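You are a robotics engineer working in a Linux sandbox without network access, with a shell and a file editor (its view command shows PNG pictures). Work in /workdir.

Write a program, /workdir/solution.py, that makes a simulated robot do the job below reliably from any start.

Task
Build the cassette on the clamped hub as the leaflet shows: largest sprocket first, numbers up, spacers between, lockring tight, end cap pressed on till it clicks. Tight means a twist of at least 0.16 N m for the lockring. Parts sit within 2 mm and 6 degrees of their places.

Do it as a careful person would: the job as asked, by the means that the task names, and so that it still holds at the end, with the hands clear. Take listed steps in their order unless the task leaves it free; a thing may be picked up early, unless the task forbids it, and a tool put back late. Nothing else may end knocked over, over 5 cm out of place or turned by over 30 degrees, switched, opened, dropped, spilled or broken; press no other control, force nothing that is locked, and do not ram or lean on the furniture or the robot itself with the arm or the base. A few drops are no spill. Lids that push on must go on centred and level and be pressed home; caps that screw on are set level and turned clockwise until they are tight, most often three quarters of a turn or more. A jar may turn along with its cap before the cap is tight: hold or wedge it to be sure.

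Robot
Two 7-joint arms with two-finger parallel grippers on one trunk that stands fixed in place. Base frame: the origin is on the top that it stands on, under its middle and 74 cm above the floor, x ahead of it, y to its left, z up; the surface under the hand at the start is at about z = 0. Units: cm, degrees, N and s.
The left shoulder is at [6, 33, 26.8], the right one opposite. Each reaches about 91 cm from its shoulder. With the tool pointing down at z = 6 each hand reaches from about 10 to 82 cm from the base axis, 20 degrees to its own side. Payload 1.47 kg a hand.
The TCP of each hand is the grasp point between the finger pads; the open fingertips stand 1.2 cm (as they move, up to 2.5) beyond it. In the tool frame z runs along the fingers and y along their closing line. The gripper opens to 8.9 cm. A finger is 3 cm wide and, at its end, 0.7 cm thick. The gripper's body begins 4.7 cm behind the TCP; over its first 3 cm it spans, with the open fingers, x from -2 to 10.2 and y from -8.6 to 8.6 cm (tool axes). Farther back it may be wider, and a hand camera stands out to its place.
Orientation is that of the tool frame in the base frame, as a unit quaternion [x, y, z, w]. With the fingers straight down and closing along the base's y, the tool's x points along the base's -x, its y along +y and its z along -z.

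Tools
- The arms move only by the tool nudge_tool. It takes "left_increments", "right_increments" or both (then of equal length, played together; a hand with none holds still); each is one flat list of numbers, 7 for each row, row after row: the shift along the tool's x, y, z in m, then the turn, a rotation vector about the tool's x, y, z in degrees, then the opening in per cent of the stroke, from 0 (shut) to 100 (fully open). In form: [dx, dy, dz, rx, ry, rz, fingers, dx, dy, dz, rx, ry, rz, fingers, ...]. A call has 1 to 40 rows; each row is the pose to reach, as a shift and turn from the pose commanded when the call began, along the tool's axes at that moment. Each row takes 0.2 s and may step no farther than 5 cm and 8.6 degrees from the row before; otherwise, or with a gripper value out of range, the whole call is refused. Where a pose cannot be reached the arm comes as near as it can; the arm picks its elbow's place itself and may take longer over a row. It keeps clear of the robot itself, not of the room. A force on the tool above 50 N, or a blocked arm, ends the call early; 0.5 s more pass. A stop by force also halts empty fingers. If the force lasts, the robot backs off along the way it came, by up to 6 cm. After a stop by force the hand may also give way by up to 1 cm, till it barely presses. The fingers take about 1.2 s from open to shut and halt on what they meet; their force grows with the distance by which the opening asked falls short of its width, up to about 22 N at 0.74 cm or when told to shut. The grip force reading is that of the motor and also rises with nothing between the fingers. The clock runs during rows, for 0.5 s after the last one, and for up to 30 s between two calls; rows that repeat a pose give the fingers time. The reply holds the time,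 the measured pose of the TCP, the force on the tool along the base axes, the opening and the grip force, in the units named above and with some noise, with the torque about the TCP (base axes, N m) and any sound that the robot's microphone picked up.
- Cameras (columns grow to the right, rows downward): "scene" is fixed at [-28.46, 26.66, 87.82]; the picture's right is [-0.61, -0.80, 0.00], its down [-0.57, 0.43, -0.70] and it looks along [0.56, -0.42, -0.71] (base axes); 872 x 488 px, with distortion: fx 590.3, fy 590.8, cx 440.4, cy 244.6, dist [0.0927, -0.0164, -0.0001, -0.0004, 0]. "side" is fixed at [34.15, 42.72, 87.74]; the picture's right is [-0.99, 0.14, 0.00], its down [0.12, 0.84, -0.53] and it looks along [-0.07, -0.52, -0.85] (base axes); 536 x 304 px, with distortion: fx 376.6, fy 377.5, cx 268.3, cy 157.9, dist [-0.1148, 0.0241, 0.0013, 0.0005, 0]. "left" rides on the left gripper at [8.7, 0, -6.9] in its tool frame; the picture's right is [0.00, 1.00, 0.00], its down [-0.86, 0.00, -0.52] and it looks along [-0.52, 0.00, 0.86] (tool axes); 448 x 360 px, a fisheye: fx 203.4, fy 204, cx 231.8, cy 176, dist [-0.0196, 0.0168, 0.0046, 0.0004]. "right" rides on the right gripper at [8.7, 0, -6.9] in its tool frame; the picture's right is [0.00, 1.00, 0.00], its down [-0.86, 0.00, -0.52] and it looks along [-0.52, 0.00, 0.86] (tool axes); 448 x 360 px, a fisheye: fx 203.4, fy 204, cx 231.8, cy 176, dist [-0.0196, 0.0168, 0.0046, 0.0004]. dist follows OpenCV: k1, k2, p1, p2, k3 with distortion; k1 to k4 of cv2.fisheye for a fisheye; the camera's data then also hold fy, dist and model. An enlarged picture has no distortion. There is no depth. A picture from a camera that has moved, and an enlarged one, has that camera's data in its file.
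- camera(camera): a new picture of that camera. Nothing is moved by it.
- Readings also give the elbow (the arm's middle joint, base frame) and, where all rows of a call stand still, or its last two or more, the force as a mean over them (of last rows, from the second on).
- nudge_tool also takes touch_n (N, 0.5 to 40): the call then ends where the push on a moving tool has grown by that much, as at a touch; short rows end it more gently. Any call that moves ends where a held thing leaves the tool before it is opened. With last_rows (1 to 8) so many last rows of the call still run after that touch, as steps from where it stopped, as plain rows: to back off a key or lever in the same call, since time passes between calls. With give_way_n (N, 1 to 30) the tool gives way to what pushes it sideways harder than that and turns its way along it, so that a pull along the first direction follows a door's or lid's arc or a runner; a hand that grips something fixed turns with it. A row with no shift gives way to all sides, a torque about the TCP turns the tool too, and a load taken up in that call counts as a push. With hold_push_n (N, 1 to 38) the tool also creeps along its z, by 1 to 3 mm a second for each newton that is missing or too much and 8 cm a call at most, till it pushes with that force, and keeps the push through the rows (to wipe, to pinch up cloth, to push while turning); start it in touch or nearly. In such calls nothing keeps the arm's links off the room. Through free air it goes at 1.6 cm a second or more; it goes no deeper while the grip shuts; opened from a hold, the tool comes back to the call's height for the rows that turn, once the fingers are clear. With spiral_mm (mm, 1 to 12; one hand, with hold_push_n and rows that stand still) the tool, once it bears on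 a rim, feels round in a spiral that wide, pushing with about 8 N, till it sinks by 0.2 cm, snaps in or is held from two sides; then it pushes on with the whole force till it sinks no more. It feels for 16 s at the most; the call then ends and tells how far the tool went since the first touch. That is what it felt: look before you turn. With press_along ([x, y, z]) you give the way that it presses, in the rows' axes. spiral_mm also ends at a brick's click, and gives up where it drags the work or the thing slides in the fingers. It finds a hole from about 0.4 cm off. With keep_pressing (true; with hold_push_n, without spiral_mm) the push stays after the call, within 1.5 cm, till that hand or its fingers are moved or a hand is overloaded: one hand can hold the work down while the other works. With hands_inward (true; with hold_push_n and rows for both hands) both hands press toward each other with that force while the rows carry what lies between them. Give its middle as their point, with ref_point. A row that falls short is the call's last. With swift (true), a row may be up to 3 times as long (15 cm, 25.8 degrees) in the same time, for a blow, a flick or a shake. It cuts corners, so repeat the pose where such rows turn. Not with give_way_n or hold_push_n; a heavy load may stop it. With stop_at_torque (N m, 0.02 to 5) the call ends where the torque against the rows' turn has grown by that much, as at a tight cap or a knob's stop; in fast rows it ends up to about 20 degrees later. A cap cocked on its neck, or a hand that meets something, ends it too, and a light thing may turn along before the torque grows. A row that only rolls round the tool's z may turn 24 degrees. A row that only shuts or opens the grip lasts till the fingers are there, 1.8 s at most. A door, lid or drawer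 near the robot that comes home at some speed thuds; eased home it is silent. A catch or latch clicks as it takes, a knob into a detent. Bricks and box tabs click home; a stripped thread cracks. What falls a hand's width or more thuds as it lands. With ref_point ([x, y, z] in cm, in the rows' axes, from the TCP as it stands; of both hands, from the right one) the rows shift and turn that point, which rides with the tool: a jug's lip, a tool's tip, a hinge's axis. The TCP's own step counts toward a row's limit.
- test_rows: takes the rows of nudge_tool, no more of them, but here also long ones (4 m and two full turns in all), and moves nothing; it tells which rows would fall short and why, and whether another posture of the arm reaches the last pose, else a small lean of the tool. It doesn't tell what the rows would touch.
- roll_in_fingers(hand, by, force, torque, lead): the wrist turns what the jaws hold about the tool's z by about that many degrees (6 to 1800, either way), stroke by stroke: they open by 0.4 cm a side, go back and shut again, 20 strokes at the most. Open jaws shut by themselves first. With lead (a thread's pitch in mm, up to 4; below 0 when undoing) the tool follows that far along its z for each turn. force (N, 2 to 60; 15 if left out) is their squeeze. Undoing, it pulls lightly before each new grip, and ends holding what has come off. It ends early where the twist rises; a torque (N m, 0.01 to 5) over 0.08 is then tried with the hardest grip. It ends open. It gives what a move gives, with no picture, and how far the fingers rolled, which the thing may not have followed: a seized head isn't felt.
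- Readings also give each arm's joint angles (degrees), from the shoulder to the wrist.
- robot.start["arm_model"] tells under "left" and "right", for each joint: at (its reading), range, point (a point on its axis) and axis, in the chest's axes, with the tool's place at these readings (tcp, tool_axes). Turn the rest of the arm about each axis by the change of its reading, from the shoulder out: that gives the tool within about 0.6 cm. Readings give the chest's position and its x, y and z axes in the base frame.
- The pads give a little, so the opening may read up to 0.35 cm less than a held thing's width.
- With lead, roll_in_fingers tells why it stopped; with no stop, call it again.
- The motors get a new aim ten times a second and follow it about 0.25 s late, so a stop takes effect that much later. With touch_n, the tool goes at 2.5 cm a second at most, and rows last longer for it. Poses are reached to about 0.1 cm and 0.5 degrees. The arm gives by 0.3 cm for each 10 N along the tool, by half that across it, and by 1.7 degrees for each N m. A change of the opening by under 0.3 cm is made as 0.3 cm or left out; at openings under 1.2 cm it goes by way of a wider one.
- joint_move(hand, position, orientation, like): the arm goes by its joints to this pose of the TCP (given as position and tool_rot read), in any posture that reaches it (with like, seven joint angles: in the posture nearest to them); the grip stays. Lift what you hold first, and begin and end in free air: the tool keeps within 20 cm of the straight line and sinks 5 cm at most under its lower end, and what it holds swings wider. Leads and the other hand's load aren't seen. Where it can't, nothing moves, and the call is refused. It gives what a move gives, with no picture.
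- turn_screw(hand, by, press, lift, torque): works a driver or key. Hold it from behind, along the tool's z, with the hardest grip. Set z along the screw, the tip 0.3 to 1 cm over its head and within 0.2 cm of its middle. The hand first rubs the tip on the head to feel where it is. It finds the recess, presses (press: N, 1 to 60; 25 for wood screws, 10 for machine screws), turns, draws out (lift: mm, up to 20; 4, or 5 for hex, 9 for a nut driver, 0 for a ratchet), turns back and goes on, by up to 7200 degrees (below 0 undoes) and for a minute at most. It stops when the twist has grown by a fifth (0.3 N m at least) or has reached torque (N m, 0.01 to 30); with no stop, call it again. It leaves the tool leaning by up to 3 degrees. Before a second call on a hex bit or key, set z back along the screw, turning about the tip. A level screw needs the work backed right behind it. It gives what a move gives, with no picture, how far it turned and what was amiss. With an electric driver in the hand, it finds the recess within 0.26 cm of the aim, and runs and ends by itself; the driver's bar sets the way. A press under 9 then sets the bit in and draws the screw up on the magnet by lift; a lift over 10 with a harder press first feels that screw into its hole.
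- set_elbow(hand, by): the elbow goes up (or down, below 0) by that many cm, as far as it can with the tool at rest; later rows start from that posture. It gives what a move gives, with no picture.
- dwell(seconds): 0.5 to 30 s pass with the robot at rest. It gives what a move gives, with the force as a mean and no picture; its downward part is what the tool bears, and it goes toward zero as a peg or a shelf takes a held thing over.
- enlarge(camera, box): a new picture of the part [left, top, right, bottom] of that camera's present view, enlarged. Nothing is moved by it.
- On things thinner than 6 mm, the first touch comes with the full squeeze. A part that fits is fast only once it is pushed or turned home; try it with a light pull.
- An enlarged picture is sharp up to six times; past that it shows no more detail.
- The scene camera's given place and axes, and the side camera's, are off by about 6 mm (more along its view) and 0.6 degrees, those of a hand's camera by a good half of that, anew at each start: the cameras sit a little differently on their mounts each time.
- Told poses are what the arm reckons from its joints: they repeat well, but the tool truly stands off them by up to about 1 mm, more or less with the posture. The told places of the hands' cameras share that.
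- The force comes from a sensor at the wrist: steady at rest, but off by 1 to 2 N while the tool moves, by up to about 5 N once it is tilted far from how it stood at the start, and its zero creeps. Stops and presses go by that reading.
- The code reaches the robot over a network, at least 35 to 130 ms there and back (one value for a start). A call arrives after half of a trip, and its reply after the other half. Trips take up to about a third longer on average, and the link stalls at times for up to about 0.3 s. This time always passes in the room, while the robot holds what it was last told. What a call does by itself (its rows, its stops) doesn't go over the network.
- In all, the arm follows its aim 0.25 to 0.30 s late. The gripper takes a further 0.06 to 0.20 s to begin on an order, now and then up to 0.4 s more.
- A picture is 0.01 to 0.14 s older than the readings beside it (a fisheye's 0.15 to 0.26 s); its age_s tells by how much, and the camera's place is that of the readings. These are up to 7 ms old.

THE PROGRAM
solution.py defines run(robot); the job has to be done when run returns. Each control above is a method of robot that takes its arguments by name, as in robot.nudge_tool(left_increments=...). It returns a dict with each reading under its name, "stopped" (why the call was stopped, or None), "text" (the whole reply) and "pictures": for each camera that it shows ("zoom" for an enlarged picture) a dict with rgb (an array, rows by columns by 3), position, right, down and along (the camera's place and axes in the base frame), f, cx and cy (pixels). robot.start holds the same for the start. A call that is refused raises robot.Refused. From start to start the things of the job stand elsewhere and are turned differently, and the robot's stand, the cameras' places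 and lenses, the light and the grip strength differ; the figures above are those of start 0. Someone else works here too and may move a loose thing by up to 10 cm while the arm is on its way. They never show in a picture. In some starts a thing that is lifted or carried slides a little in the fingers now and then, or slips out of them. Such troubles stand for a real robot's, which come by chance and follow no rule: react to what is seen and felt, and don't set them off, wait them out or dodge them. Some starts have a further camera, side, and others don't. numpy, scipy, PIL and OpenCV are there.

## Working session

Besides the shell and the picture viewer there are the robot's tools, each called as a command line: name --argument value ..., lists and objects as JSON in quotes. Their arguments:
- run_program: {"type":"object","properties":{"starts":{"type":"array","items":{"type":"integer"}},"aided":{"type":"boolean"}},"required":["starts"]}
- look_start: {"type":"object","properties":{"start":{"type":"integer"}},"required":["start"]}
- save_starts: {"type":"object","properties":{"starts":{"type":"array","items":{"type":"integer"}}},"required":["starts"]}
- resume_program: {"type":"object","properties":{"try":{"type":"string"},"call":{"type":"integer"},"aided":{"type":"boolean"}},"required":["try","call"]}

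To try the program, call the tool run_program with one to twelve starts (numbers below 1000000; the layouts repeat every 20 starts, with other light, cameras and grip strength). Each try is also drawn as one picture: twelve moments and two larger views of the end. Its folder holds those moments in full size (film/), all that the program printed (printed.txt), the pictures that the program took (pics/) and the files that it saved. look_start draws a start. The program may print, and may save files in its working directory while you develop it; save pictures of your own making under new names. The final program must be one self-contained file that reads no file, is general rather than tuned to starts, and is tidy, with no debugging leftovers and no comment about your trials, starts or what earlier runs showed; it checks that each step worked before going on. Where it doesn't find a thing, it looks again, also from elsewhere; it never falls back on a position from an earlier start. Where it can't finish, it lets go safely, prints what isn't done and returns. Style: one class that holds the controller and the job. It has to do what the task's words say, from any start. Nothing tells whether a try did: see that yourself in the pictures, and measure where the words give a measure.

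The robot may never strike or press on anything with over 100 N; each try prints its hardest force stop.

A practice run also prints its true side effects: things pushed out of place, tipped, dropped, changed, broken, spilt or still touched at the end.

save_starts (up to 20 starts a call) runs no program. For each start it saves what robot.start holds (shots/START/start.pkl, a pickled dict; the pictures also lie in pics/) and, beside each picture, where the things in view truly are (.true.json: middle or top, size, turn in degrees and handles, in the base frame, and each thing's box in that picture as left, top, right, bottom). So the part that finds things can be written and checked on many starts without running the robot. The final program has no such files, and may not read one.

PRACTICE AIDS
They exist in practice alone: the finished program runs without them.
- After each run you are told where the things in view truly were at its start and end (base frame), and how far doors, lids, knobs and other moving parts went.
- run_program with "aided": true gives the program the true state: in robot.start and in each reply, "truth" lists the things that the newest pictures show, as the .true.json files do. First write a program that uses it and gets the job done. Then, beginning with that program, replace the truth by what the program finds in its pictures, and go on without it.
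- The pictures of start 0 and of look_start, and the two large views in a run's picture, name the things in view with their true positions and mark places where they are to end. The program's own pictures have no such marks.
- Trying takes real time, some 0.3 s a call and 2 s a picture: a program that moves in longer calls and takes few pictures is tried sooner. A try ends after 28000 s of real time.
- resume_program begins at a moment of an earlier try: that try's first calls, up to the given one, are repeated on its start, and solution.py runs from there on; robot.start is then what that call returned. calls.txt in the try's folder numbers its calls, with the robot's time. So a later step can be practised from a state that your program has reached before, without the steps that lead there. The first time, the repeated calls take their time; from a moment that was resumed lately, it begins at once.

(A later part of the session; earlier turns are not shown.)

View /workdir/v/a.png

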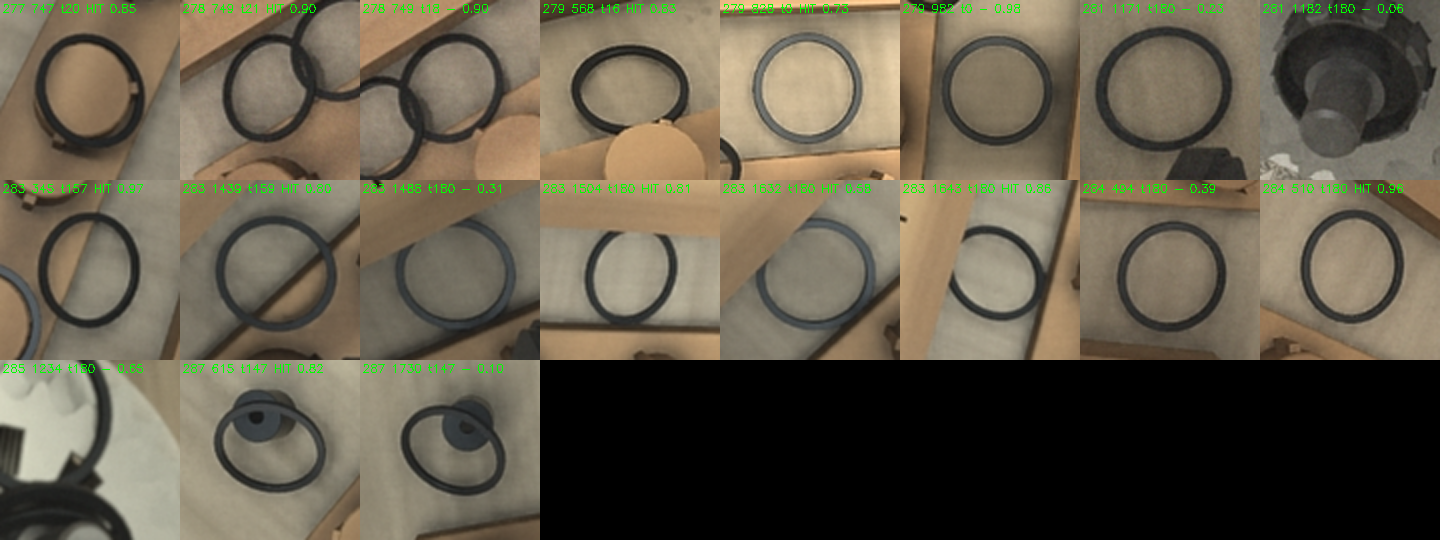

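```bash
cd /workdir; cat src/p0_head.py src/p0b_parts.py src/p1_util.py src/p1b_shapes.py src/p2_init.py src/p3_arm.py
```

```text
"""Builds a nine-speed cassette on a clamped hub.

Sprockets are pinched by their faces and fed onto the splines from the side while the other hand's camera watches
from above. Spacers, lockring and end cap are taken by their rims and lined up with the carrying hand's own camera.
Lengths are in cm and angles in degrees; a pose is a pair (position, rotation matrix) in the base frame.
"""
from contextlib import suppress
from functools import partial
from itertools import islice

import cv2
import numpy as np
from scipy.optimize import least_squares, linear_sum_assignment
from scipy.spatial.distance import cdist
from scipy.spatial.transform import Rotation

HANDS = ("left", "right")
OTHER = {"left": "right", "right": "left"}
UP, LEVEL, ORIGIN = np.array([0.0, 0.0, 1.0]), np.eye(3), np.zeros(3)
STROKE, NO_LOAD = 8.9, np.zeros((0, 4))

# The right arm with all joints at zero, from the foot of its column; the left arm is its mirror image.
FOOT = np.array([6.0, -33.0, 0.0])
JOINT_POINTS = [(0, 0, 26.8), (0, 0, 26.8), (0, 0, 56.1), (5.25, 0, 56.1), (-2.5, 0, 90.35), (-2.5, 0, 90.35),
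                (-10.1, 0, 100.05)]
JOINT_AXES = [(0, 0, 1), (0, 1, 0)] * 3 + [(0, 0, 1)]
JOINT_RANGE = np.array([(-175, 175), (-116, 118), (-175, 175), (-3, 181), (-175, 175), (-95, 178), (-175, 175)], float)
ZERO_TCP = (-10.1, 0, 115.03)
ZERO_TOOL = np.diag([-1.0, -1.0, 1.0])
REST = np.array([-35, -40, 0, 115, 0, 105, 0], float)
CAMERA_PLACE = np.array([8.7, 0.0, -6.9])
CAMERA_AXES = np.array([[0, 1, 0], [-0.8555, 0, -0.5178], [-0.5178, 0, 0.8555]]).T

# Balls that wrap the robot: (link, x, y, z, radius) for an arm, (x, y, z, radius) for a gripper and the mast.
ARM_BALLS = np.array([
    (1, 0, 0, 21, 5.3), (1, 0, -1, 27, 5.8),
    (2, 0, 8.5, 26.8, 5.6), (2, 0, 9, 33, 5.2), (2, 0, 6, 39.5, 5.2), (2, 0, 0.5, 42.5, 5.2), (3, 0, 0, 49, 4.9),
    (3, 5.25, 0.5, 56.1, 5.2), (4, 5.25, -8, 56.1, 5), (4, 1, -8.5, 61.5, 4.8), (4, -2.5, -6, 67, 4.8),
    (4, -2.5, -0.5, 69, 4.8), (5, -2.5, 0, 75, 4.4), (5, -2.5, -2, 81, 4.4), (5, -2.5, -7, 84.5, 4.2),
    (5, -2.5, -7, 90.35, 4.4), (6, -2.5, 0.5, 90.35, 4.5), (6, -10.1, 0, 89, 4.5), (6, -10.1, 0, 95, 4.3)])
GRIPPER_BALLS = np.array([(0, 0, -15.5, 4.3), (0, 0, -11.5, 4.4), (0, 2.2, -7.6, 3.3), (0, -2.2, -7.6, 3.3),
                          (9.1, 0, -8.2, 2.1), (5.5, 0, -10.5, 1.2), (-4.2, 0, -10, 2.7)])
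COLUMNS = [(np.array([6.0, y, 8.5]), UP, 6.4, 8.5) for y in (33, -33)]
MAST_BALLS = np.array([(0, 0, 2, 4.8), (3.5, 0, 8.5, 3.2), (-1, 0, 8.5, 3.4), (-8, 0, 8.5, 3.4), (-18, 0, 74, 5),
                       (-19, 0, 82, 7), (-15, 0, 90, 9)] + [(1.24 - 0.26 * z, 0, z, 2.8) for z in range(13, 70, 4)])

# The plates in their order: teeth (0 for the spoke guard) and outer radius.
PLATES = [(0, 7.1)] + [(n, 0.635 / np.sin(np.pi / n) + 0.22) for n in (32, 28, 25, 22, 20, 18, 16, 14, 12)]
PLATE_THICK, SPLINE_PITCH, FIRST_SMALL = 0.18, 40, 6
FEED_BEARINGS, FEED_DEPTH, TWISTS = range(50, 101, 10), 13.8, (0, 0, 1.5, -1.5, 3, -3)
RACK_HALF, RACK_TOP, SLOT_FLOOR, SLOT_PITCH = (11.55, 5.65), 2.0, 0.6, 4.83
SPACER_RADIUS, SPACER_BORE, SPACER_THICK, PEG_RADIUS, PEG_TOP = 2.07, 1.8, 0.255, 1.72, 2.85
FLANGE_RADIUS, FLANGE_TOP, SHOULDER_TOP, BODY_TOP, AXLE_TOP = 3.1, 10.3, 10.8, 14.6, 16.2

# Mixes of the logarithms of red, green and blue.
GREY = np.array([1, 1, 1], np.float32) / 3
BLUE = np.array([-1, 0, 1], np.float32)
RED = np.array([1, -0.5, -0.5], np.float32)
EITHER = np.array([GREY, BLUE])

# The round parts: outer radius, radius of the hole that shows, height of the wall that shows, the mix of colours in
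# which they look dark, the height of their top where they are kept, and how far under it the fingertips go.
ROUND = {"pegged spacer": (SPACER_RADIUS, SPACER_BORE, SPACER_THICK, GREY, PEG_TOP, 0.75),
         "spacer": (SPACER_RADIUS, SPACER_BORE, SPACER_THICK, GREY, SPACER_THICK, 0.75),
         "lockring": (1.87, 1.17, 0.9, -RED, 1.4, 1.0),
         "end cap": (0.95, 0, 2.0, GREY, 2.0, 1.35)}
SPACER_BIAS = np.array([0.02, 0.03, 0])
LOCKRING_SET, LOCKRING_TIGHT, CAP_HOME = 15.9, 15.3, 16.7


def unit(v):
    return np.asarray(v, float) / np.linalg.norm(v, axis=-1, keepdims=True)


def heading(angle):
    """Level unit vectors at these angles from the base's x axis."""
    a = np.radians(angle)
    return np.stack([np.cos(a), np.sin(a), 0 * a], -1)


def turn(axis, angle):
    return Rotation.from_rotvec(np.asarray(axis, float) * angle, degrees=True).as_matrix()


def tool_frame(along, closing):
    """The tool's axes for fingers that point this way and close along that line."""
    return np.column_stack([np.cross(closing, along), closing, along])


def upright(bearing):
    """The tool's axes with the fingers straight down and the camera toward this bearing."""
    return tool_frame(-UP, np.cross(heading(bearing), UP))


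def bearing_of(v):
    return np.degrees(np.arctan2(v[1], v[0]))


def wrap(angle, period):
    return (angle + period / 2) % period - period / 2


def finger_reach(width):
    """How far the fingertips stand beyond the TCP at this opening."""
    return np.sqrt(30.25 - (width / 2 - 0.89) ** 2) - 2.99


def share_of(found):
    return found[-1]


def level(xy, z):
    return np.array([xy[0], xy[1], z], float)


def drum_gap(centres, radii, drums):
    """The least gap between each set of balls and cylinders given as (middle, axis, radius, half height)."""
    gap = np.full(len(centres), np.inf)
    for middle, axis, radius, half in drums:
        along = (centres - middle) @ axis
        across = np.sqrt(np.maximum(((centres - middle) ** 2).sum(2) - along ** 2, 0))
        away = np.hypot(np.maximum(np.abs(along) - half, 0), np.maximum(across - radius, 0))
        gap = np.minimum(gap, (away - radii).min(1))
    return gap


def seat(k):
    """The height of a plate's middle on the hub."""
    return SHOULDER_TOP + (k - 1) * (PLATE_THICK + SPACER_THICK) + PLATE_THICK / 2 if k else FLANGE_TOP + 0.125



def axle_poses(k, axle, flat, step, tilts):
    """Ways in which a plate can lie round the axle: level on the splines, or hooked on their top."""
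    centred = [(level(axle, z), flat) for z in np.linspace(seat(k), BODY_TOP, 4 if k < FIRST_SMALL else 2)]
    return centred + [(level(axle, BODY_TOP - tilt / 60) + 0.8 * heading(a), turn(heading(a + 90), tilt) @ flat)
                      for a in range(0, 360, step) for tilt in tilts]


def rim_width(k):
    """A sprocket's width between two flat fingers that each bear on two teeth."""
    return 2 * PLATES[k][1] * np.cos(np.pi / PLATES[k][0])
def outline(points):
    """A closed line as short strokes. Each stroke has the darker side on its left, seen from above."""
    return np.stack([points, np.roll(points, -1, 0)], 1)


def circle(middle, radius, count=48):
    return outline(middle + radius * heading(np.arange(count) * 360 / count))


def sample(image, pixels):
    flat = np.asarray(pixels, np.float32).reshape(-1, 2)
    rows = -(-len(flat) // 4096)
    grid = np.resize(flat, (rows, 4096, 2)) if rows > 1 else flat[None]
    values = cv2.remap(image, grid, None, cv2.INTER_LINEAR, borderValue=(np.nan,) * 4)
    return values.reshape(-1, *image.shape[2:])[:len(flat)].reshape(pixels.shape[:-1] + image.shape[2:])


def bore_shape():
    """A sprocket's splined bore, with a notch along x."""
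    corners = [(-20, 1.623), (-9.7, 1.648), (-9.4, 1.774), (-3, 1.752), (3, 1.752), (9.4, 1.774), (9.7, 1.648)]
    angles, radii = np.transpose([(a + k, r) for k in range(0, 360, SPLINE_PITCH) for a, r in corners])
    return outline(heading(angles) * radii[:, None])


def rim_shape(k):
    """The outer edge of a plate, with a gap between two teeth along y."""
    teeth, radius = PLATES[k]
    if not teeth:
        return circle(np.zeros(3), radius, 120)
    steps, drops = (0, 0.2, 0.3, 0.41, 0.59, 0.7, 0.8), (0.58, 0.48, 0.3, 0.03, 0.03, 0.3, 0.48)
    angles = 90 + 360 * (np.arange(teeth)[:, None] + steps).ravel() / teeth
    return outline(heading(angles) * (radius - np.tile(drops, teeth))[:, None])


def polygon(corners, pieces):
    return outline(np.vstack([np.linspace(a, b, pieces, endpoint=False) for a, b in outline(np.asarray(corners))]))


def plate_shape(k):
    """All edges of a plate, each with the metal on its left."""
    teeth, radius = PLATES[k]
    if teeth:
        radii = np.array([2.31, radius - 1.2, radius - 1.17, radius - 1.2, 2.31])[:, None]
        holes = [bore_shape()] + [polygon(radii * heading(a + np.array([-9.6, -9.6, 0, 9.6, 9.6])), 3)
                                  for a in range(0, 360, SPLINE_PITCH) if teeth >= 20]
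    else:
        holes = [circle(np.zeros(3), 2.04)] + [circle(4.7 * heading(a), 0.45, 12) for a in range(0, 360, 30)]
    return np.vstack([rim_shape(k)] + [hole[:, ::-1] for hole in holes])


def flanks(shape, eye):
    """Which strokes of a level shape top a wall that faces the eye."""
    return (np.cross(shape[:, 1] - shape[:, 0], UP) * (eye - shape.mean(1))).sum(1) > 0


def silhouette(shape, height, eye):
    """The outline of a body whose upper face is this shape."""
    return shape - flanks(shape, eye)[:, None, None] * UP * height


def plate_edges(k, eye):
    """The edges of a plate's near face, and those of its far face that show."""
    shape, toward = plate_shape(k), UP * np.sign(eye[2]) * PLATE_THICK / 2
    return np.vstack([shape + toward, shape[flanks(shape, eye)] - toward])


def round_edges(name, eye):
    """The outline of a round part about the middle of its top."""
    radius, bore, wall = ROUND[name][:3]
    rings = [circle(ORIGIN, radius)] + [circle(ORIGIN, bore)[:, ::-1]] * (name == "spacer")
    return silhouette(np.vstack(rings), wall, eye)



def grid(half, step):
    ticks = np.arange(-half, half + step / 2, step)
    return np.stack([*np.meshgrid(ticks, ticks, indexing="ij"), np.zeros((len(ticks),) * 2)], -1)


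class CassetteBuilder:
    def __init__(self, robot):
        self.robot = robot
        self.reading = robot.start
        self.rng = np.random.default_rng(1)
        self.aim = {hand: self.pose(hand) for hand in HANDS}
        self.opening = {hand: STROKE for hand in HANDS}
        self.load = {hand: NO_LOAD for hand in HANDS}
        self.source = {}
        self.heard = ""
        self.mount = {hand: np.zeros(6) for hand in HANDS}
        self.wide = []
        self.searches = 0
        self.attempt = 0
        self.hub = None
        self.axis = {}
        self.phase = 0.0
        self.racked = {}
        self.spacers = []
        self.missed = None
        self.stacked = {}
        self.placed = set()
        self.boxes = self.room(np.array([26.0, 0, 0]), clutter=17)

    def log(self, *items):  #DBG
        print(f"[{self.reading['t']:.0f}]", *[np.round(i, 2).tolist() if isinstance(i, (np.ndarray, float, np.floating)) else i for i in items], file=open("log.txt", "a"))  #DBG

    @staticmethod
    def room(hub, clutter=3.0):
        """Boxes round the bench top, the leaflets that lean behind the hub, the wall and the kits to both sides."""
        lean, square = turn([0, 1, 0], 33), np.eye(3)
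        return [(hub + [0, 0, -40], square, np.array([150, 150, 40])),
                (hub + [10, 0, 0], square, np.array([26, 150, clutter])),
                (hub + [14, 0, 0] + lean @ [10, 0, 15], lean, np.array([10, 150, 15])),
                (hub + [41, 0, 50], square, np.array([8, 150, 60])),
                (hub + [3, -49, 0], square, np.array([10, 14, 11])),
                (hub + [3, 50, 0], square, np.array([10, 14, 8]))]

    def drums(self):
        """Cylinders round the hub, its stack and the racked plates: (middle, axis, radius, half height)."""
        drums = [(p, axes[:, 2], PLATES[k][1], 0.1) for k, (p, axes) in self.racked.items()]
        if self.hub is not None:
            drums += [(level(self.hub, 8.0), UP, 1.8, 8.0), (level(self.hub, 5.5), UP, 7.1 if self.stacked else 3.3, 5.5)]
            drums += [(level(self.hub, 12.0), UP, 4.5, 0.8)] * (len(self.stacked) > 6)
        return drums

    # ------------------------------------------------------------------ arm model and planning

    @staticmethod
    def mirrored(hand, points):
        return (np.asarray(points, float) + FOOT) * [1, -1 if hand == "left" else 1, 1]

    def chain(self, hand, q):
        """Rotation and shift of every link, and the joints' axes at zero, for a batch of postures."""
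        points = self.mirrored(hand, JOINT_POINTS)
        axes = np.array(JOINT_AXES, float) * [1, 1, -1 if hand == "left" else 1]
        cross = np.cross(np.eye(3), axes[:, None])
        a = np.radians(np.atleast_2d(q))[..., None, None]
        own = np.eye(3) + np.sin(a) * cross + (1 - np.cos(a)) * (cross @ cross)
        own_shift = points[..., None] - own @ points[..., None]
        rot, shift = np.tile(np.eye(3), (len(a), 8, 1, 1)), np.zeros((len(a), 8, 3))
        for j in range(7):
            shift[:, j + 1] = shift[:, j] + (rot[:, j] @ own_shift[:, j])[..., 0]
            rot[:, j + 1] = rot[:, j] @ own[:, j]
        return rot, shift, points, axes

    def forward(self, hand, q):
        rot, shift, _, _ = self.chain(hand, q)
        return rot[:, 7] @ self.mirrored(hand, ZERO_TCP) + shift[:, 7], rot[:, 7] @ ZERO_TOOL

    def inverse(self, hand, p, axes, q, steps):
        """Damped least squares from a batch of postures; gives the postures and which of them reach their pose."""
        for _ in range(steps):
            rot, shift, points, hinges = self.chain(hand, q)
            tcp = rot[:, 7] @ self.mirrored(hand, ZERO_TCP) + shift[:, 7]
            twist = Rotation.from_matrix(axes @ ZERO_TOOL @ rot[:, 7].transpose(0, 2, 1)).as_rotvec()
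            error = np.hstack([(p - tcp) / 30, twist])
            if np.abs(error).max() < 1e-5:
                break
            hinge = (rot[:, :7] @ hinges[..., None])[..., 0]
            lever = tcp[:, None] - (rot[:, :7] @ points[..., None])[..., 0] - shift[:, :7]
            jac = np.concatenate([np.cross(hinge, lever) / 30, hinge], 2)
            dq = np.degrees(jac @ np.linalg.solve(jac.transpose(0, 2, 1) @ jac + 1e-3 * np.eye(6), error[..., None]))
            q = q + dq[..., 0] / np.maximum(1, np.abs(dq).max(1) / 30)
            q = np.clip(q, JOINT_RANGE[:, 0] + 4, JOINT_RANGE[:, 1] - 4)
        return q, np.abs(error).max(1) < 1e-3

    def balls(self, hand, q, width=None):
        """Centres, radii and links of the balls round an arm; link 8 stands for the fingers and their load."""
        width = self.opening[hand] if width is None else width
        half, tip = width / 2, finger_reach(width)
        knuckles = [(0, s * (3.9 + 0.72 * half), -4.3 - 0.5 * half, 1.5) for s in (1, -1)]
        fingers = [(0, s * (half + y), tip - z, 1.55) for s in (1, -1) for y, z in ((1, 4.3), (0.4, 1.4))]
        tool = np.vstack([GRIPPER_BALLS, knuckles, fingers, self.load[hand]])
        link = np.r_[ARM_BALLS[:, 0], [7] * (len(GRIPPER_BALLS) + 2), [8] * (4 + len(self.load[hand]))].astype(int)
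        centres = np.vstack([self.mirrored(hand, ARM_BALLS[:, 1:4]),
                             self.mirrored(hand, ZERO_TCP) + tool[:, :3] @ ZERO_TOOL])
        rot, shift, _, _ = self.chain(hand, q)
        moved = (rot[:, np.minimum(link, 7)] @ centres[..., None])[..., 0] + shift[:, np.minimum(link, 7)]
        return moved, np.r_[ARM_BALLS[:, 4], tool[:, 3]], link

    def clearance(self, hand, q, width=None, at_work=False, other=None):
        """The least gap round the arm in each posture. At work, the fingers may come close to the parts."""
        centres, radii, link = self.balls(hand, q, width)
        theirs, their_radii, _ = self.balls(OTHER[hand], self.joints(OTHER[hand]) if other is None else other)
        fixed = np.vstack([MAST_BALLS, np.c_[theirs[0], their_radii]])
        c, r = centres[:, link >= 2], radii[link >= 2]
        apart = (c ** 2).sum(2)[..., None] + (fixed[:, :3] ** 2).sum(1) - 2 * c @ fixed[:, :3].T
        gap = (np.sqrt(np.maximum(apart, 0)) - r[:, None] - fixed[:, 3]).min((1, 2))
        i, j = np.nonzero(np.minimum(link, 7) - link[:, None] >= 3)
        gap = np.minimum(gap, (np.linalg.norm(centres[:, i] - centres[:, j], axis=2) - radii[i] - radii[j]).min(1) - 1)
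        gap = np.minimum(gap, centres[:, link >= 7, 0].min(1) + 15)
        gap = np.minimum(gap, drum_gap(centres[:, link >= 3], radii[link >= 3], COLUMNS))
        if at_work:
            c, r = c[:, link[link >= 2] < 8], r[link[link >= 2] < 8]
        for middle, axes, half in self.boxes:
            out = np.abs((c - middle) @ axes) - half
            away = np.linalg.norm(np.maximum(out, 0), axis=2) + np.minimum(out.max(2), 0)
            gap = np.minimum(gap, (away - r).min(1))
        return np.minimum(gap, drum_gap(c, r, self.drums()))

    def stations(self, hand, tracks, seeds, width=None, other=None):
        """Postures from which the tool can follow the poses of a track: track, posture and cost of each."""
        index = np.repeat(np.arange(len(tracks)), seeds)
        q = self.rng.uniform([-120, -70, -120, 40, -170, 0, -170], [120, 90, 120, 170, 170, 150, 170], (len(index), 7))
        q[::seeds] = self.joints(hand)
        first, cost = q, np.zeros((len(index), 3))
        for k in range(len(tracks[0])):
            p, axes = (np.array([track[k][n] for track in tracks])[index] for n in (0, 1))
            new, fine = self.inverse(hand, p, axes, q, 10 if k else 40)
            first = first if k else new
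            swing = np.abs(new - q).max(1) * (k > 0)
            fine &= swing < 50
            index, first, q, cost, swing = index[fine], first[fine], new[fine], cost[fine], swing[fine]
            if not len(q):
                break
            gap = self.clearance(hand, q, width, k > 0, other)
            room = np.minimum(q - JOINT_RANGE[:, 0], JOINT_RANGE[:, 1] - q).min(1)
            cost = np.maximum(cost, np.c_[60 * (3 - gap), 10 * (20 - room), 5 * (swing - 20)])
            index, first, q, cost = (a[(gap > 0.3) & (room > (6 if k else 13))] for a in (index, first, q, cost))
            if not len(q):
                break
        return index, first, cost.sum(1)

    @staticmethod
    def between(q0, q1, step=3):
        return q0 + np.linspace(0, 1, int(np.abs(q1 - q0).max() / step) + 2)[:, None] * (q1 - q0)

    def route(self, hand, start, goal, margin, detour):
        """Postures that lead from start to goal on straight joint paths, found by growing two random trees."""
        need = np.minimum(margin, self.clearance(hand, [start, goal]) - 0.2)

        def free(a, b):
            for step in (12, 3):
                q = self.between(a, b, step)
                near = [n + np.abs(q - end).max(1) / 15 for n, end in zip(need, (start, goal))]
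                if (self.clearance(hand, q) < np.minimum(margin, np.minimum(*near))).any():
                    return False
            return True

        def samples(count, spread):
            q = start + self.rng.uniform(0, 1, (count, 1)) * (goal - start) + self.rng.normal(0, 1, (count, 7)) * spread
            return np.clip(q, JOINT_RANGE[:, 0] + 18, JOINT_RANGE[:, 1] - 18)

        if not detour and free(start, goal):
            return [goal]
        vias = samples(400, self.rng.uniform(6, 40, (400, 1)))
        vias = vias[self.clearance(hand, vias) > margin]
        for via in vias[np.argsort(np.linalg.norm(vias - start, axis=1) + np.linalg.norm(vias - goal, axis=1))[:100]]:
            if free(start, via) and free(via, goal):
                return [via, goal]
        trees = [[[start]], [[goal]]]
        for n in range(1200):
            aim = samples(1, 25 + n / 20)[0]
            mine = min(trees[n % 2], key=lambda branch: np.linalg.norm(branch[-1] - aim))
            tip = mine[-1] + (aim - mine[-1]) * min(1, self.rng.uniform(8, 35) / np.abs(aim - mine[-1]).max())
            if not free(mine[-1], tip):
                continue
            trees[n % 2].append(mine + [tip])
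            theirs = min(trees[1 - n % 2], key=lambda branch: np.linalg.norm(branch[-1] - tip))
            if free(tip, theirs[-1]):
                path = (mine + [tip] + theirs[::-1])[::-1 if n % 2 else 1]
                short, i = [], 0
                while i < len(path) - 1:
                    i = next(j for j in range(len(path) - 1, i, -1) if j == i + 1 or free(path[i], path[j]))
                    short.append(path[i])
                return short
        return None

    def hops(self, hand, q0, q1):
        """Splits a straight joint path into pieces that joint_move follows as they are."""
        p = self.forward(hand, self.between(q0, q1))[0]
        straight = np.linspace(p[0], p[-1], len(p))
        if p[:, 2].min() > min(p[0, 2], p[-1, 2]) - 3.5 and np.linalg.norm(p - straight, axis=1).max() < 16:
            return [q1]
        return self.hops(hand, q0, (q0 + q1) / 2) + self.hops(hand, (q0 + q1) / 2, q1)
```

```bash
cd /workdir; cat src/p4_move.py src/p5_pic.py src/p6_fit.py
```

```text
    # ------------------------------------------------------------------ motion

    def joints(self, hand):
        return np.array(self.reading[hand + "_joint angles"], float)

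    def pose(self, hand):
        return (np.array(self.reading[hand + "_position"], float),
                Rotation.from_quat(self.reading[hand + "_tool_rot"]).as_matrix())

    def width(self, hand):
        return self.reading[hand + "_gripper_width"]

    def force(self, hand):
        return np.array(self.reading[hand + "_ft_force"], float)

    def take_in(self, hand, reply, goal=None):
        """Keeps the readings of a move, checks that a held part is still there and tells whether the goal was met."""
        self.reading = reply
        self.heard += "".join(line for line in reply["text"].splitlines() if line.startswith("heard"))
        arrived = goal is not None and not reply["stopped"] and "out of reach" not in reply["text"]
        self.aim[hand] = goal if arrived else self.pose(hand)
        if not self.opening[hand] and (self.width(hand) < 0.04 or "left the tool" in (reply["stopped"] or "")):
            self.opening[hand], self.load[hand], self.missed = 1.6, NO_LOAD, self.pose(hand)[0]
            self.log('LOST', hand, self.pose(hand)[0], self.width(hand), reply['stopped'], self.heard[-30:])  #DBG
            raise RuntimeError(f"the {hand} hand has lost its part")
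        return arrived

    def hop(self, hand, q):
        """One straight move of the joints, made only if its way is free; tells whether the arm got to that posture."""
        gaps = self.clearance(hand, self.between(self.joints(hand), q))
        if gaps.min() < min(0.2, gaps[0] - 0.3):
            self.log('hop not free', gaps.min())  #DBG
            return False
        p, axes = (a[0] for a in self.forward(hand, q))
        try:
            reply = self.robot.joint_move(hand=hand, position=p.tolist(), like=q.tolist(),
                                          orientation=Rotation.from_matrix(axes).as_quat().tolist())
        except self.robot.Refused as e:
            self.log('REFUSED', hand, q, str(e)[:200])  #DBG
            return False
        self.log('jm', hand, p, q, 'dq', np.abs(np.array(reply[hand + '_joint angles']) - q).max(), reply['stopped'])  #DBG
        if not self.take_in(hand, reply, (p, axes)):
            raise RuntimeError(f"the {hand} arm met something on its way")
        planned, real = self.balls(hand, [q, self.joints(hand)])[0]
        return np.linalg.norm(planned - real, axis=1).max() < 4

    def travel(self, hand, goal):
        """Takes the arm to a posture through free air; tells whether it got there."""
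        for margin, detour in ((3.5, False), (2.5, False), (3.0, True), (2.0, True), (1.5, True)):
            way = [self.joints(hand)] + (self.route(hand, self.joints(hand), goal, margin, detour) or [])
            if len(way) > 1 and all(self.hop(hand, q) for a, b in zip(way, way[1:]) for q in self.hops(hand, a, b)):
                return True
        return False

    def go(self, hand, tracks, extra=0.0):
        """Takes the arm to the start of the track that suits it best, and tells which track that is.

        After each failure of a step the choice is left more to chance, so that the same one is not made again.
        """
        extra = extra + self.rng.uniform(0, 25 * self.attempt, len(tracks))
        for seeds, bound in ((20, 250), (3000 // len(tracks), np.inf)):
            index, first, cost = self.stations(hand, tracks, min(seeds, 300))
            cost = np.where(cost < bound, cost + extra[index], np.inf)
            cost += 0.5 * np.linalg.norm(first - self.joints(hand), axis=1)
            for _ in range(5):
                if not np.isfinite(cost).any():
                    break
                best = np.argmin(cost)
                track = tracks[index[best]]
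                if self.travel(hand, first[best]) and self.can_follow(hand, track):
                    self.glide(hand, track[:1], rest=0)
                    return index[best]
                self.log('station fails', hand, first[best], cost[best])  #DBG
                cost[np.abs(first - first[best]).max(1) < 25] = np.inf
        raise RuntimeError(f"the {hand} arm cannot get to its work")

    def costs(self, hand, tracks, width, seeds=12):
        """How awkward each track is for an arm while the other one is parked."""
        costs = np.full(len(tracks), np.inf)
        index, _, cost = self.stations(hand, tracks, seeds, width, REST)
        np.minimum.at(costs, index, cost)
        return costs

    def send(self, tracks, opening, extra=0.0):
        """Sends the better placed hand to one of the tracks; gives both. Extra costs may differ by hand."""
        extra = extra if isinstance(extra, dict) else dict.fromkeys(HANDS, extra)
        for seeds in (12, 60):
            costs = {hand: (self.costs(hand, tracks, opening, seeds) + extra[hand]).min() for hand in HANDS}
            if min(costs.values()) < 300:
                break
        self.log('send', {h: round(min(v, 9999)) for h, v in costs.items()})  #DBG
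        for hand in sorted(HANDS, key=costs.get):
            self.park(OTHER[hand])
            self.grip(hand, opening)
            with suppress(RuntimeError):
                return hand, self.go(hand, tracks, extra[hand])
        raise RuntimeError("neither arm can get to its work")

    def park(self, hand):
        goal = np.r_[REST[:6], np.clip(self.joints(hand)[6], -120, 120)]
        if np.abs(self.joints(hand) - goal)[:6].max() > 8 and not self.travel(hand, goal):
            raise RuntimeError(f"the {hand} arm finds no free way back")

    def rows(self, hand, poses):
        p0, axes0 = self.aim[hand]
        rows = [np.r_[(p - p0) @ axes0 / 100, Rotation.from_matrix(axes0.T @ axes).as_rotvec(degrees=True),
                      np.clip(100 * self.opening[hand] / STROKE, 0, 100)] for p, axes in poses]
        return {hand + "_increments": np.ravel(rows).tolist()}

    def can_follow(self, hand, poses):
        text = "" if len(poses) < 2 else self.robot.test_rows(**self.rows(hand, poses))["text"]
        if "short" in text: self.log('test rows', text[:400])  #DBG
        return "short" not in text

    def glide(self, hand, poses, opening=None, step=3.5, spin=7.0, rest=1, **options):
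        """Moves the tool straight through these poses; tells whether it got to the last one."""
        if opening is not None:
            self.opening[hand] = opening
        way = [self.aim[hand]]
        for p, axes in poses:
            last_p, last_axes = way[-1]
            twist = Rotation.from_matrix(axes @ last_axes.T).as_rotvec(degrees=True)
            count = int(max(1, np.ceil(np.linalg.norm(p - last_p) / step), np.ceil(np.linalg.norm(twist) / spin)))
            way += [(last_p + (p - last_p) * t, turn(twist, t) @ last_axes) for t in np.arange(1, count + 1) / count]
        way = way[1:] + way[-1:] * rest
        for n in range(0, len(way), 40):
            reply = self.robot.nudge_tool(**self.rows(hand, way[n:n + 40]), **options)
            self.log('glide', hand, way[-1][0], 'err', np.array(reply[hand + '_position']) - way[-1][0], 'w', reply[hand + '_gripper_width'], 'F', reply[hand + '_ft_force'], (reply['stopped'] or '')[:70], [l for l in reply['text'].split('\n') if 'reach' in l or 'heard' in l])  #DBG
            if not self.take_in(hand, reply, None if "hold_push_n" in options else way[n:n + 40][-1]):
                passed = np.argmin([np.linalg.norm(p - self.aim[hand][0]) for p, _ in way])
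                only_brushed = "left the tool" in (reply["stopped"] or "")
                return only_brushed and self.glide(hand, way[passed:], rest=0, **options)
        return True

    def shift(self, hand, by, **options):
        p, axes = self.aim[hand]
        return self.glide(hand, [(p + by, axes)], **options)

    def grip(self, hand, opening):
        self.shift(hand, np.zeros(3), opening=opening, rest=0)


    def let_go(self, hand, opening):
        self.grip(hand, opening)
        self.load[hand] = NO_LOAD
        self.source.pop(hand, None)

    def close_on(self, hand, grasp, least, most, slack=0.4):
        """Moves in gently to within slack of a pose, and grips a part whose width lies between two limits."""
        opening = self.opening[hand]
        self.glide(hand, [grasp], touch_n=5)
        if np.linalg.norm(self.pose(hand)[0] - grasp[0]) > slack:
            raise RuntimeError("the fingers met something on their way to the part")
        self.grip(hand, 0)
        if not least < self.width(hand) < most:
            self.grip(hand, opening)
            raise RuntimeError("the fingers closed on something else")

    def pick(self, hand, track, *limits):
        """Follows a track (view, approach, grasp, lift, away) and takes a part."""
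        self.glide(hand, track[1:2])
        (grasp, axes), opening, unloaded = track[2], self.opening[hand], self.force(hand)[2]
        self.close_on(hand, track[2], *limits)
        self.source[hand] = track, opening
        for lift in (grasp + UP, track[3][0]):
            self.glide(hand, [(lift, axes)], step=0.8, rest=2)
            if unloaded - self.force(hand)[2] > 3:
                self.glide(hand, [(grasp, axes)], step=0.5)
                self.let_go(hand, opening)
                raise RuntimeError("the part sticks in its holder")
        self.glide(hand, track[4:], step=1.5)

    def thread(self, hand, offset, place, axes, limit, force=6):
        """Lowers a point of a held part toward a place; where the part lands on a rim, feels round for the way in.

        Tells whether the point got below the height limit.
        """
        def is_on():
            p, tool = self.pose(hand)
            self.log('thread', (p + tool @ offset) - place, limit - place[2])  #DBG
            return (p + tool @ offset)[2] < limit

        self.glide(hand, [(place - axes @ offset, axes)], step=0.2, touch_n=force)
        if not is_on():
            self.glide(hand, [self.aim[hand]], rest=2, hold_push_n=force, spiral_mm=3, press_along=(-axes[2]).tolist())
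        return is_on()

    def put_back(self, hand):
        """Sets a held part down where it was taken from."""
        track, opening = self.source[hand]
        self.go(hand, [track[:1:-1]])
        self.glide(hand, track[3:1:-1], step=0.6, touch_n=5)
        self.let_go(hand, opening)
        self.glide(hand, track[1:2])

    def lay_down(self, hand):
        """Lowers a held part onto the bench in front of the hub, as flat as it can be held there."""
        lean = 50 * (self.width(hand) < 0.5)
        poses = [(self.hub + (-12, y, 21), turn(heading(b), lean) @ upright(b)) for y in (-8, 8) for b in range(0, 360, 30)]
        self.go(hand, [[(p, axes), (p - 10 * UP, axes)] for p, axes in poses])
        self.shift(hand, -20 * UP, touch_n=3)
        self.missed = self.pose(hand)[0]
        self.let_go(hand, min(STROKE, self.width(hand) + 1.5))
        self.shift(hand, -9 * self.aim[hand][1][:, 2])

    def back_off(self, hand):
        """Draws a hand back along its fingers if it is near to anything."""
        if self.clearance(hand, self.joints(hand))[0] < 2:
            self.shift(hand, -6 * self.aim[hand][1][:, 2], step=1.5)
    # ------------------------------------------------------------------ pictures

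    @staticmethod
    def camera_pose(eye, target, bearing):
        """The tool pose that puts a hand's camera at eye, aimed at target, with the fingers toward this bearing."""
        along = unit(target - eye)
        right = unit(np.cross(heading(bearing), along))
        axes = np.column_stack([right, np.cross(along, right), along]) @ CAMERA_AXES.T
        return eye - axes @ CAMERA_PLACE, axes

    def look(self, hand, eye, target, bearings=range(0, 360, 20)):
        """Brings a hand's camera to eye, aimed at target; gives the bearing that it took."""
        bearings = list(bearings)
        return bearings[self.go(hand, [[self.camera_pose(eye, target, b)] for b in bearings])]

    def snap(self, hand, target, radius):
        """An enlarged picture of everything within this radius of the target."""
        lens = self.robot.start["pictures"][hand]
        p, axes = self.pose(hand)
        local = ((target - p) @ axes - CAMERA_PLACE) @ CAMERA_AXES
        off_axis = np.arctan2(np.hypot(*local[:2]), local[2])
        half = np.clip(lens["f"] * np.arctan(radius / np.linalg.norm(local)), 37, 150)
        middle = [lens["cx"], lens["cy"]] + lens["f"] * off_axis * unit(local[:2] + 1e-9)
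        middle = np.clip(middle, half, np.array(lens["rgb"].shape[1::-1]) - half - 1)
        box = [int(v) for v in np.r_[middle - half, middle + half]]
        return self.develop(hand, self.robot.enlarge(camera=hand, box=box)["pictures"]["zoom"])

    def wide_snap(self, hand, target, radius):
        """A picture for searching, with the hand's own fingers and body blanked out."""
        picture = self.snap(hand, target, radius)
        p, axes = self.pose(hand)
        half, tip = self.width(hand) / 2, finger_reach(self.width(hand))
        side = [(half - 0.2, tip + 0.2), (half + 1.1, tip + 0.2), (half - 0.2, tip - 5), (half + 3.5, tip - 6.5)]
        fingers = [[(x, s * y, z) for x in (-1.7, 1.7) for y, z in side] for s in (1, -1)]
        body = [(x, y, z) for x, z in ((2.8, -4.7), (-2, -4.7), (4.5, -8)) for y in (-12, 12)]
        for corners in fingers + [body]:
            pixels = self.project(picture, p + np.array(corners) @ axes.T).astype(np.int32)
            cv2.fillConvexPoly(picture["tone"], cv2.convexHull(pixels), (np.nan,) * 3)
        return picture

    def overview(self, eye, target, radius):
        """A picture for searching, taken by whichever hand gets to eye more easily."""
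        hand, _ = self.send([[self.camera_pose(eye, target, b)] for b in range(0, 360, 20)], STROKE)
        return self.wide_snap(hand, target, radius)

    @staticmethod
    def develop(hand, shot):
        rgb = cv2.GaussianBlur(np.asarray(shot["rgb"], np.float32), (0, 0), 0.7)
        axes = Rotation.from_matrix(np.column_stack([shot["right"], shot["down"], shot["along"]])).as_matrix()
        return {"hand": hand, "tone": np.log(rgb + 10), "place": np.array(shot["position"], float), "axes": axes,
                "f": shot["f"], "centre": np.array([shot["cx"], shot["cy"]], float), "fields": {}}

    def coarsened(self, picture, middle, grain):
        """The picture with pixels that are at least grain cm wide at this place."""
        scale = min(1, np.linalg.norm(self.eye(picture, middle)) / picture["f"] / grain)
        tone = cv2.resize(picture["tone"], None, fx=scale, fy=scale, interpolation=cv2.INTER_AREA)
        centre = (picture["centre"] + 0.5) * scale - 0.5
        return {**picture, "tone": tone, "f": picture["f"] * scale, "centre": centre, "fields": {}}

    def camera(self, picture, mount=None):
        """The place and axes of a picture's camera, with the error of its mount taken out."""
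        mount = self.mount[picture["hand"]] if mount is None else mount
        return picture["place"] + picture["axes"] @ mount[:3], picture["axes"] @ turn(mount[3:], 1)

    def project(self, picture, points, mount=None):
        place, axes = self.camera(picture, mount)
        local = (points - place) @ axes
        return local[..., :2] / np.maximum(local[..., 2:], 0.1) * picture["f"] + picture["centre"]

    def on_level(self, picture, pixels, z):
        """Where the sight lines through pixels meet the level z."""
        place, axes = self.camera(picture)
        rays = (pixels - picture["centre"]) / picture["f"] @ axes[:, :2].T + axes[:, 2]
        return place + rays * ((z - place[2]) / rays[..., 2])[..., None]

    def plan_view(self, picture, middle, half, step):
        """The picture redrawn on the level through middle: the base-frame points of its cells and their tones."""
        points = middle + grid(half, step)
        return points, sample(picture["tone"], self.project(picture, points))

    @staticmethod
    def peaks(points, score, floor, apart):
        """The best-scoring points above floor, best first and no two of them nearer than apart."""
        score, found = np.nan_to_num(score, nan=-np.inf), []
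        while score.max() > floor and len(found) < 20:
            found.append(points.reshape(-1, 3)[score.argmax()])
            score = np.where(np.linalg.norm(points - found[-1], axis=-1) < apart, -np.inf, score)
        return found

    def strokes(self, picture, shape):
        """The middles of a shape's strokes in a picture and the unit vectors across them, toward the lighter side."""
        ends = self.project(picture, shape)
        run = unit(ends[..., 1, :] - ends[..., 0, :] + 1e-9)
        return ends.mean(-2), np.stack([-run[..., 1], run[..., 0]], -1)

    @staticmethod
    def contrast(picture, ahead, behind, mix):
        """The step in tone between two sets of pixels: signed for one mix, and by size for a pair of mixes."""
        step = np.nan_to_num(sample(picture["tone"], ahead) - sample(picture["tone"], behind)) @ np.transpose(mix)
        return step if np.ndim(mix) == 1 else np.linalg.norm(step, axis=-1)

    def support(self, picture, shapes, mix, blur=1.0):
        """How much contrast the picture has across each of these shapes, up to 1."""
        middles, across = self.strokes(picture, shapes)
        step = self.contrast(picture, middles + blur * across, middles - blur * across, mix)
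        return np.tanh(step / 0.25).mean(-1)

    def agreement(self, picture, shapes, blur=1.0):
        """How well the picture's edges, faint or strong, run along each of these shapes, up to 1."""
        if blur not in picture["fields"]:
            tones = picture["tone"] @ EITHER.T
            slope = np.nan_to_num(cv2.Sobel(tones, -1, 1, 0) + 1j * cv2.Sobel(tones, -1, 0, 1))
            doubled = (slope ** 2).sum(2) / ((np.abs(slope) ** 2).sum(2) + 0.04)
            picture["fields"][blur] = cv2.GaussianBlur(np.dstack([doubled.real, doubled.imag]), (0, 0), blur / 2)
        middles, across = self.strokes(picture, shapes)
        doubled = np.nan_to_num(sample(picture["fields"][blur], middles)) @ [1, 1j]
        return (doubled * (across @ [1, -1j]) ** 2).real.mean(-1)

    def fit(self, picture, model, guess, mix, reach=4.0, faint=0.06):
        """Draws a model, a function from numbers to strokes, onto the nearest edges within reach pixels.

        Gives the numbers and the share of the strokes that lie on an edge.
        """
        values = np.array(guess, float)
        for span in (reach, reach * 0.6, 2.0, 1.5, 1.5):
            middles, across = self.strokes(picture, model(values))
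            offsets = np.arange(-span - 0.5, span + 0.6, 0.25)
            line = middles[:, None] + offsets[:, None] * across[:, None]
            step = self.contrast(picture, line + 0.75 * across[:, None], line - 0.75 * across[:, None], mix)
            crest = (step[:, 1:-1] >= step[:, :-2]) & (step[:, 1:-1] > step[:, 2:])
            worth = crest * np.clip(step[:, 1:-1], 0, None) * np.exp(-0.5 * (offsets[1:-1] / span) ** 2)
            best, each = worth.argmax(1) + 1, np.arange(len(step))
            before, top, after = (step[each, best + k] for k in (-1, 0, 1))
            miss = offsets[best] + np.clip(0.125 * (after - before) / np.maximum(2 * top - before - after, 1e-6), -1, 1)
            seen = (worth.max(1) > 0) & (top > faint)
            jac = np.stack([((self.strokes(picture, model(values + 0.01 * e))[0] - middles) * across).sum(1) / 0.01
                            for e in np.eye(len(values))], 1)
            change = np.zeros(len(values))
            for scale in (span, span / 2, span / 4, 0.4):
                weight = seen * np.clip(top, 0, 0.3) / (1 + ((miss - jac @ change) / scale) ** 2) ** 2
                normal = jac.T @ (jac * weight[:, None])
                change = np.linalg.solve(normal + 1e-3 * np.diag((jac ** 2).sum(0) + 1e-3), jac.T @ (weight * miss))
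            values += change
        return values, float(np.mean(seen & (np.abs(miss - jac @ change) < 0.8)))

    def eye(self, picture, middle, axes=LEVEL):
        """Where a picture's camera stands, in the axes of a body."""
        return (self.camera(picture)[0] - middle) @ axes

    def locate(self, picture, shape, middle, axes, mix, half, swing=0, free=(0, 1, 2), reach=(8, 4)):
        """Finds a rigid shape within half cm and swing degrees of a pose: its middle, its axes and how well it fits.

        free lists what may change: 0 to 2 are shifts along the body's axes and 3 to 5 turns about them.
        """
        chosen = np.eye(6)[list(free)]

        def model(v):
            change = v @ chosen
            return (shape @ turn(change[3:], 5).T + change[:3]) @ axes.T + middle

        pixel = np.linalg.norm(self.eye(picture, middle)) / picture["f"]
        step = max(1.5 * pixel, half / 12)
        spots = grid(half, step).reshape(-1, 3)
        twists = np.linspace(-swing, swing, int(swing) + 1) / 5
        sparse = slice(None, None, len(shape) // 200 + 1)
        rate = self.agreement if mix is EITHER else partial(self.support, mix=mix)
        scores = [rate(picture, model(twist * chosen[:, 5])[sparse] + (spots @ axes.T)[:, None, None],
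                       blur=round(step / pixel, 1)) for twist in twists]
        n, spot = np.unravel_index(np.argmax(scores), np.shape(scores))
        values = chosen @ np.r_[spots[spot], 0, 0, twists[n]]
        for span in reach:
            values, share = self.fit(picture, model, values, mix, span)
        change = values @ chosen
        return middle + axes @ change[:3], axes @ turn(change[3:], 5), share
```

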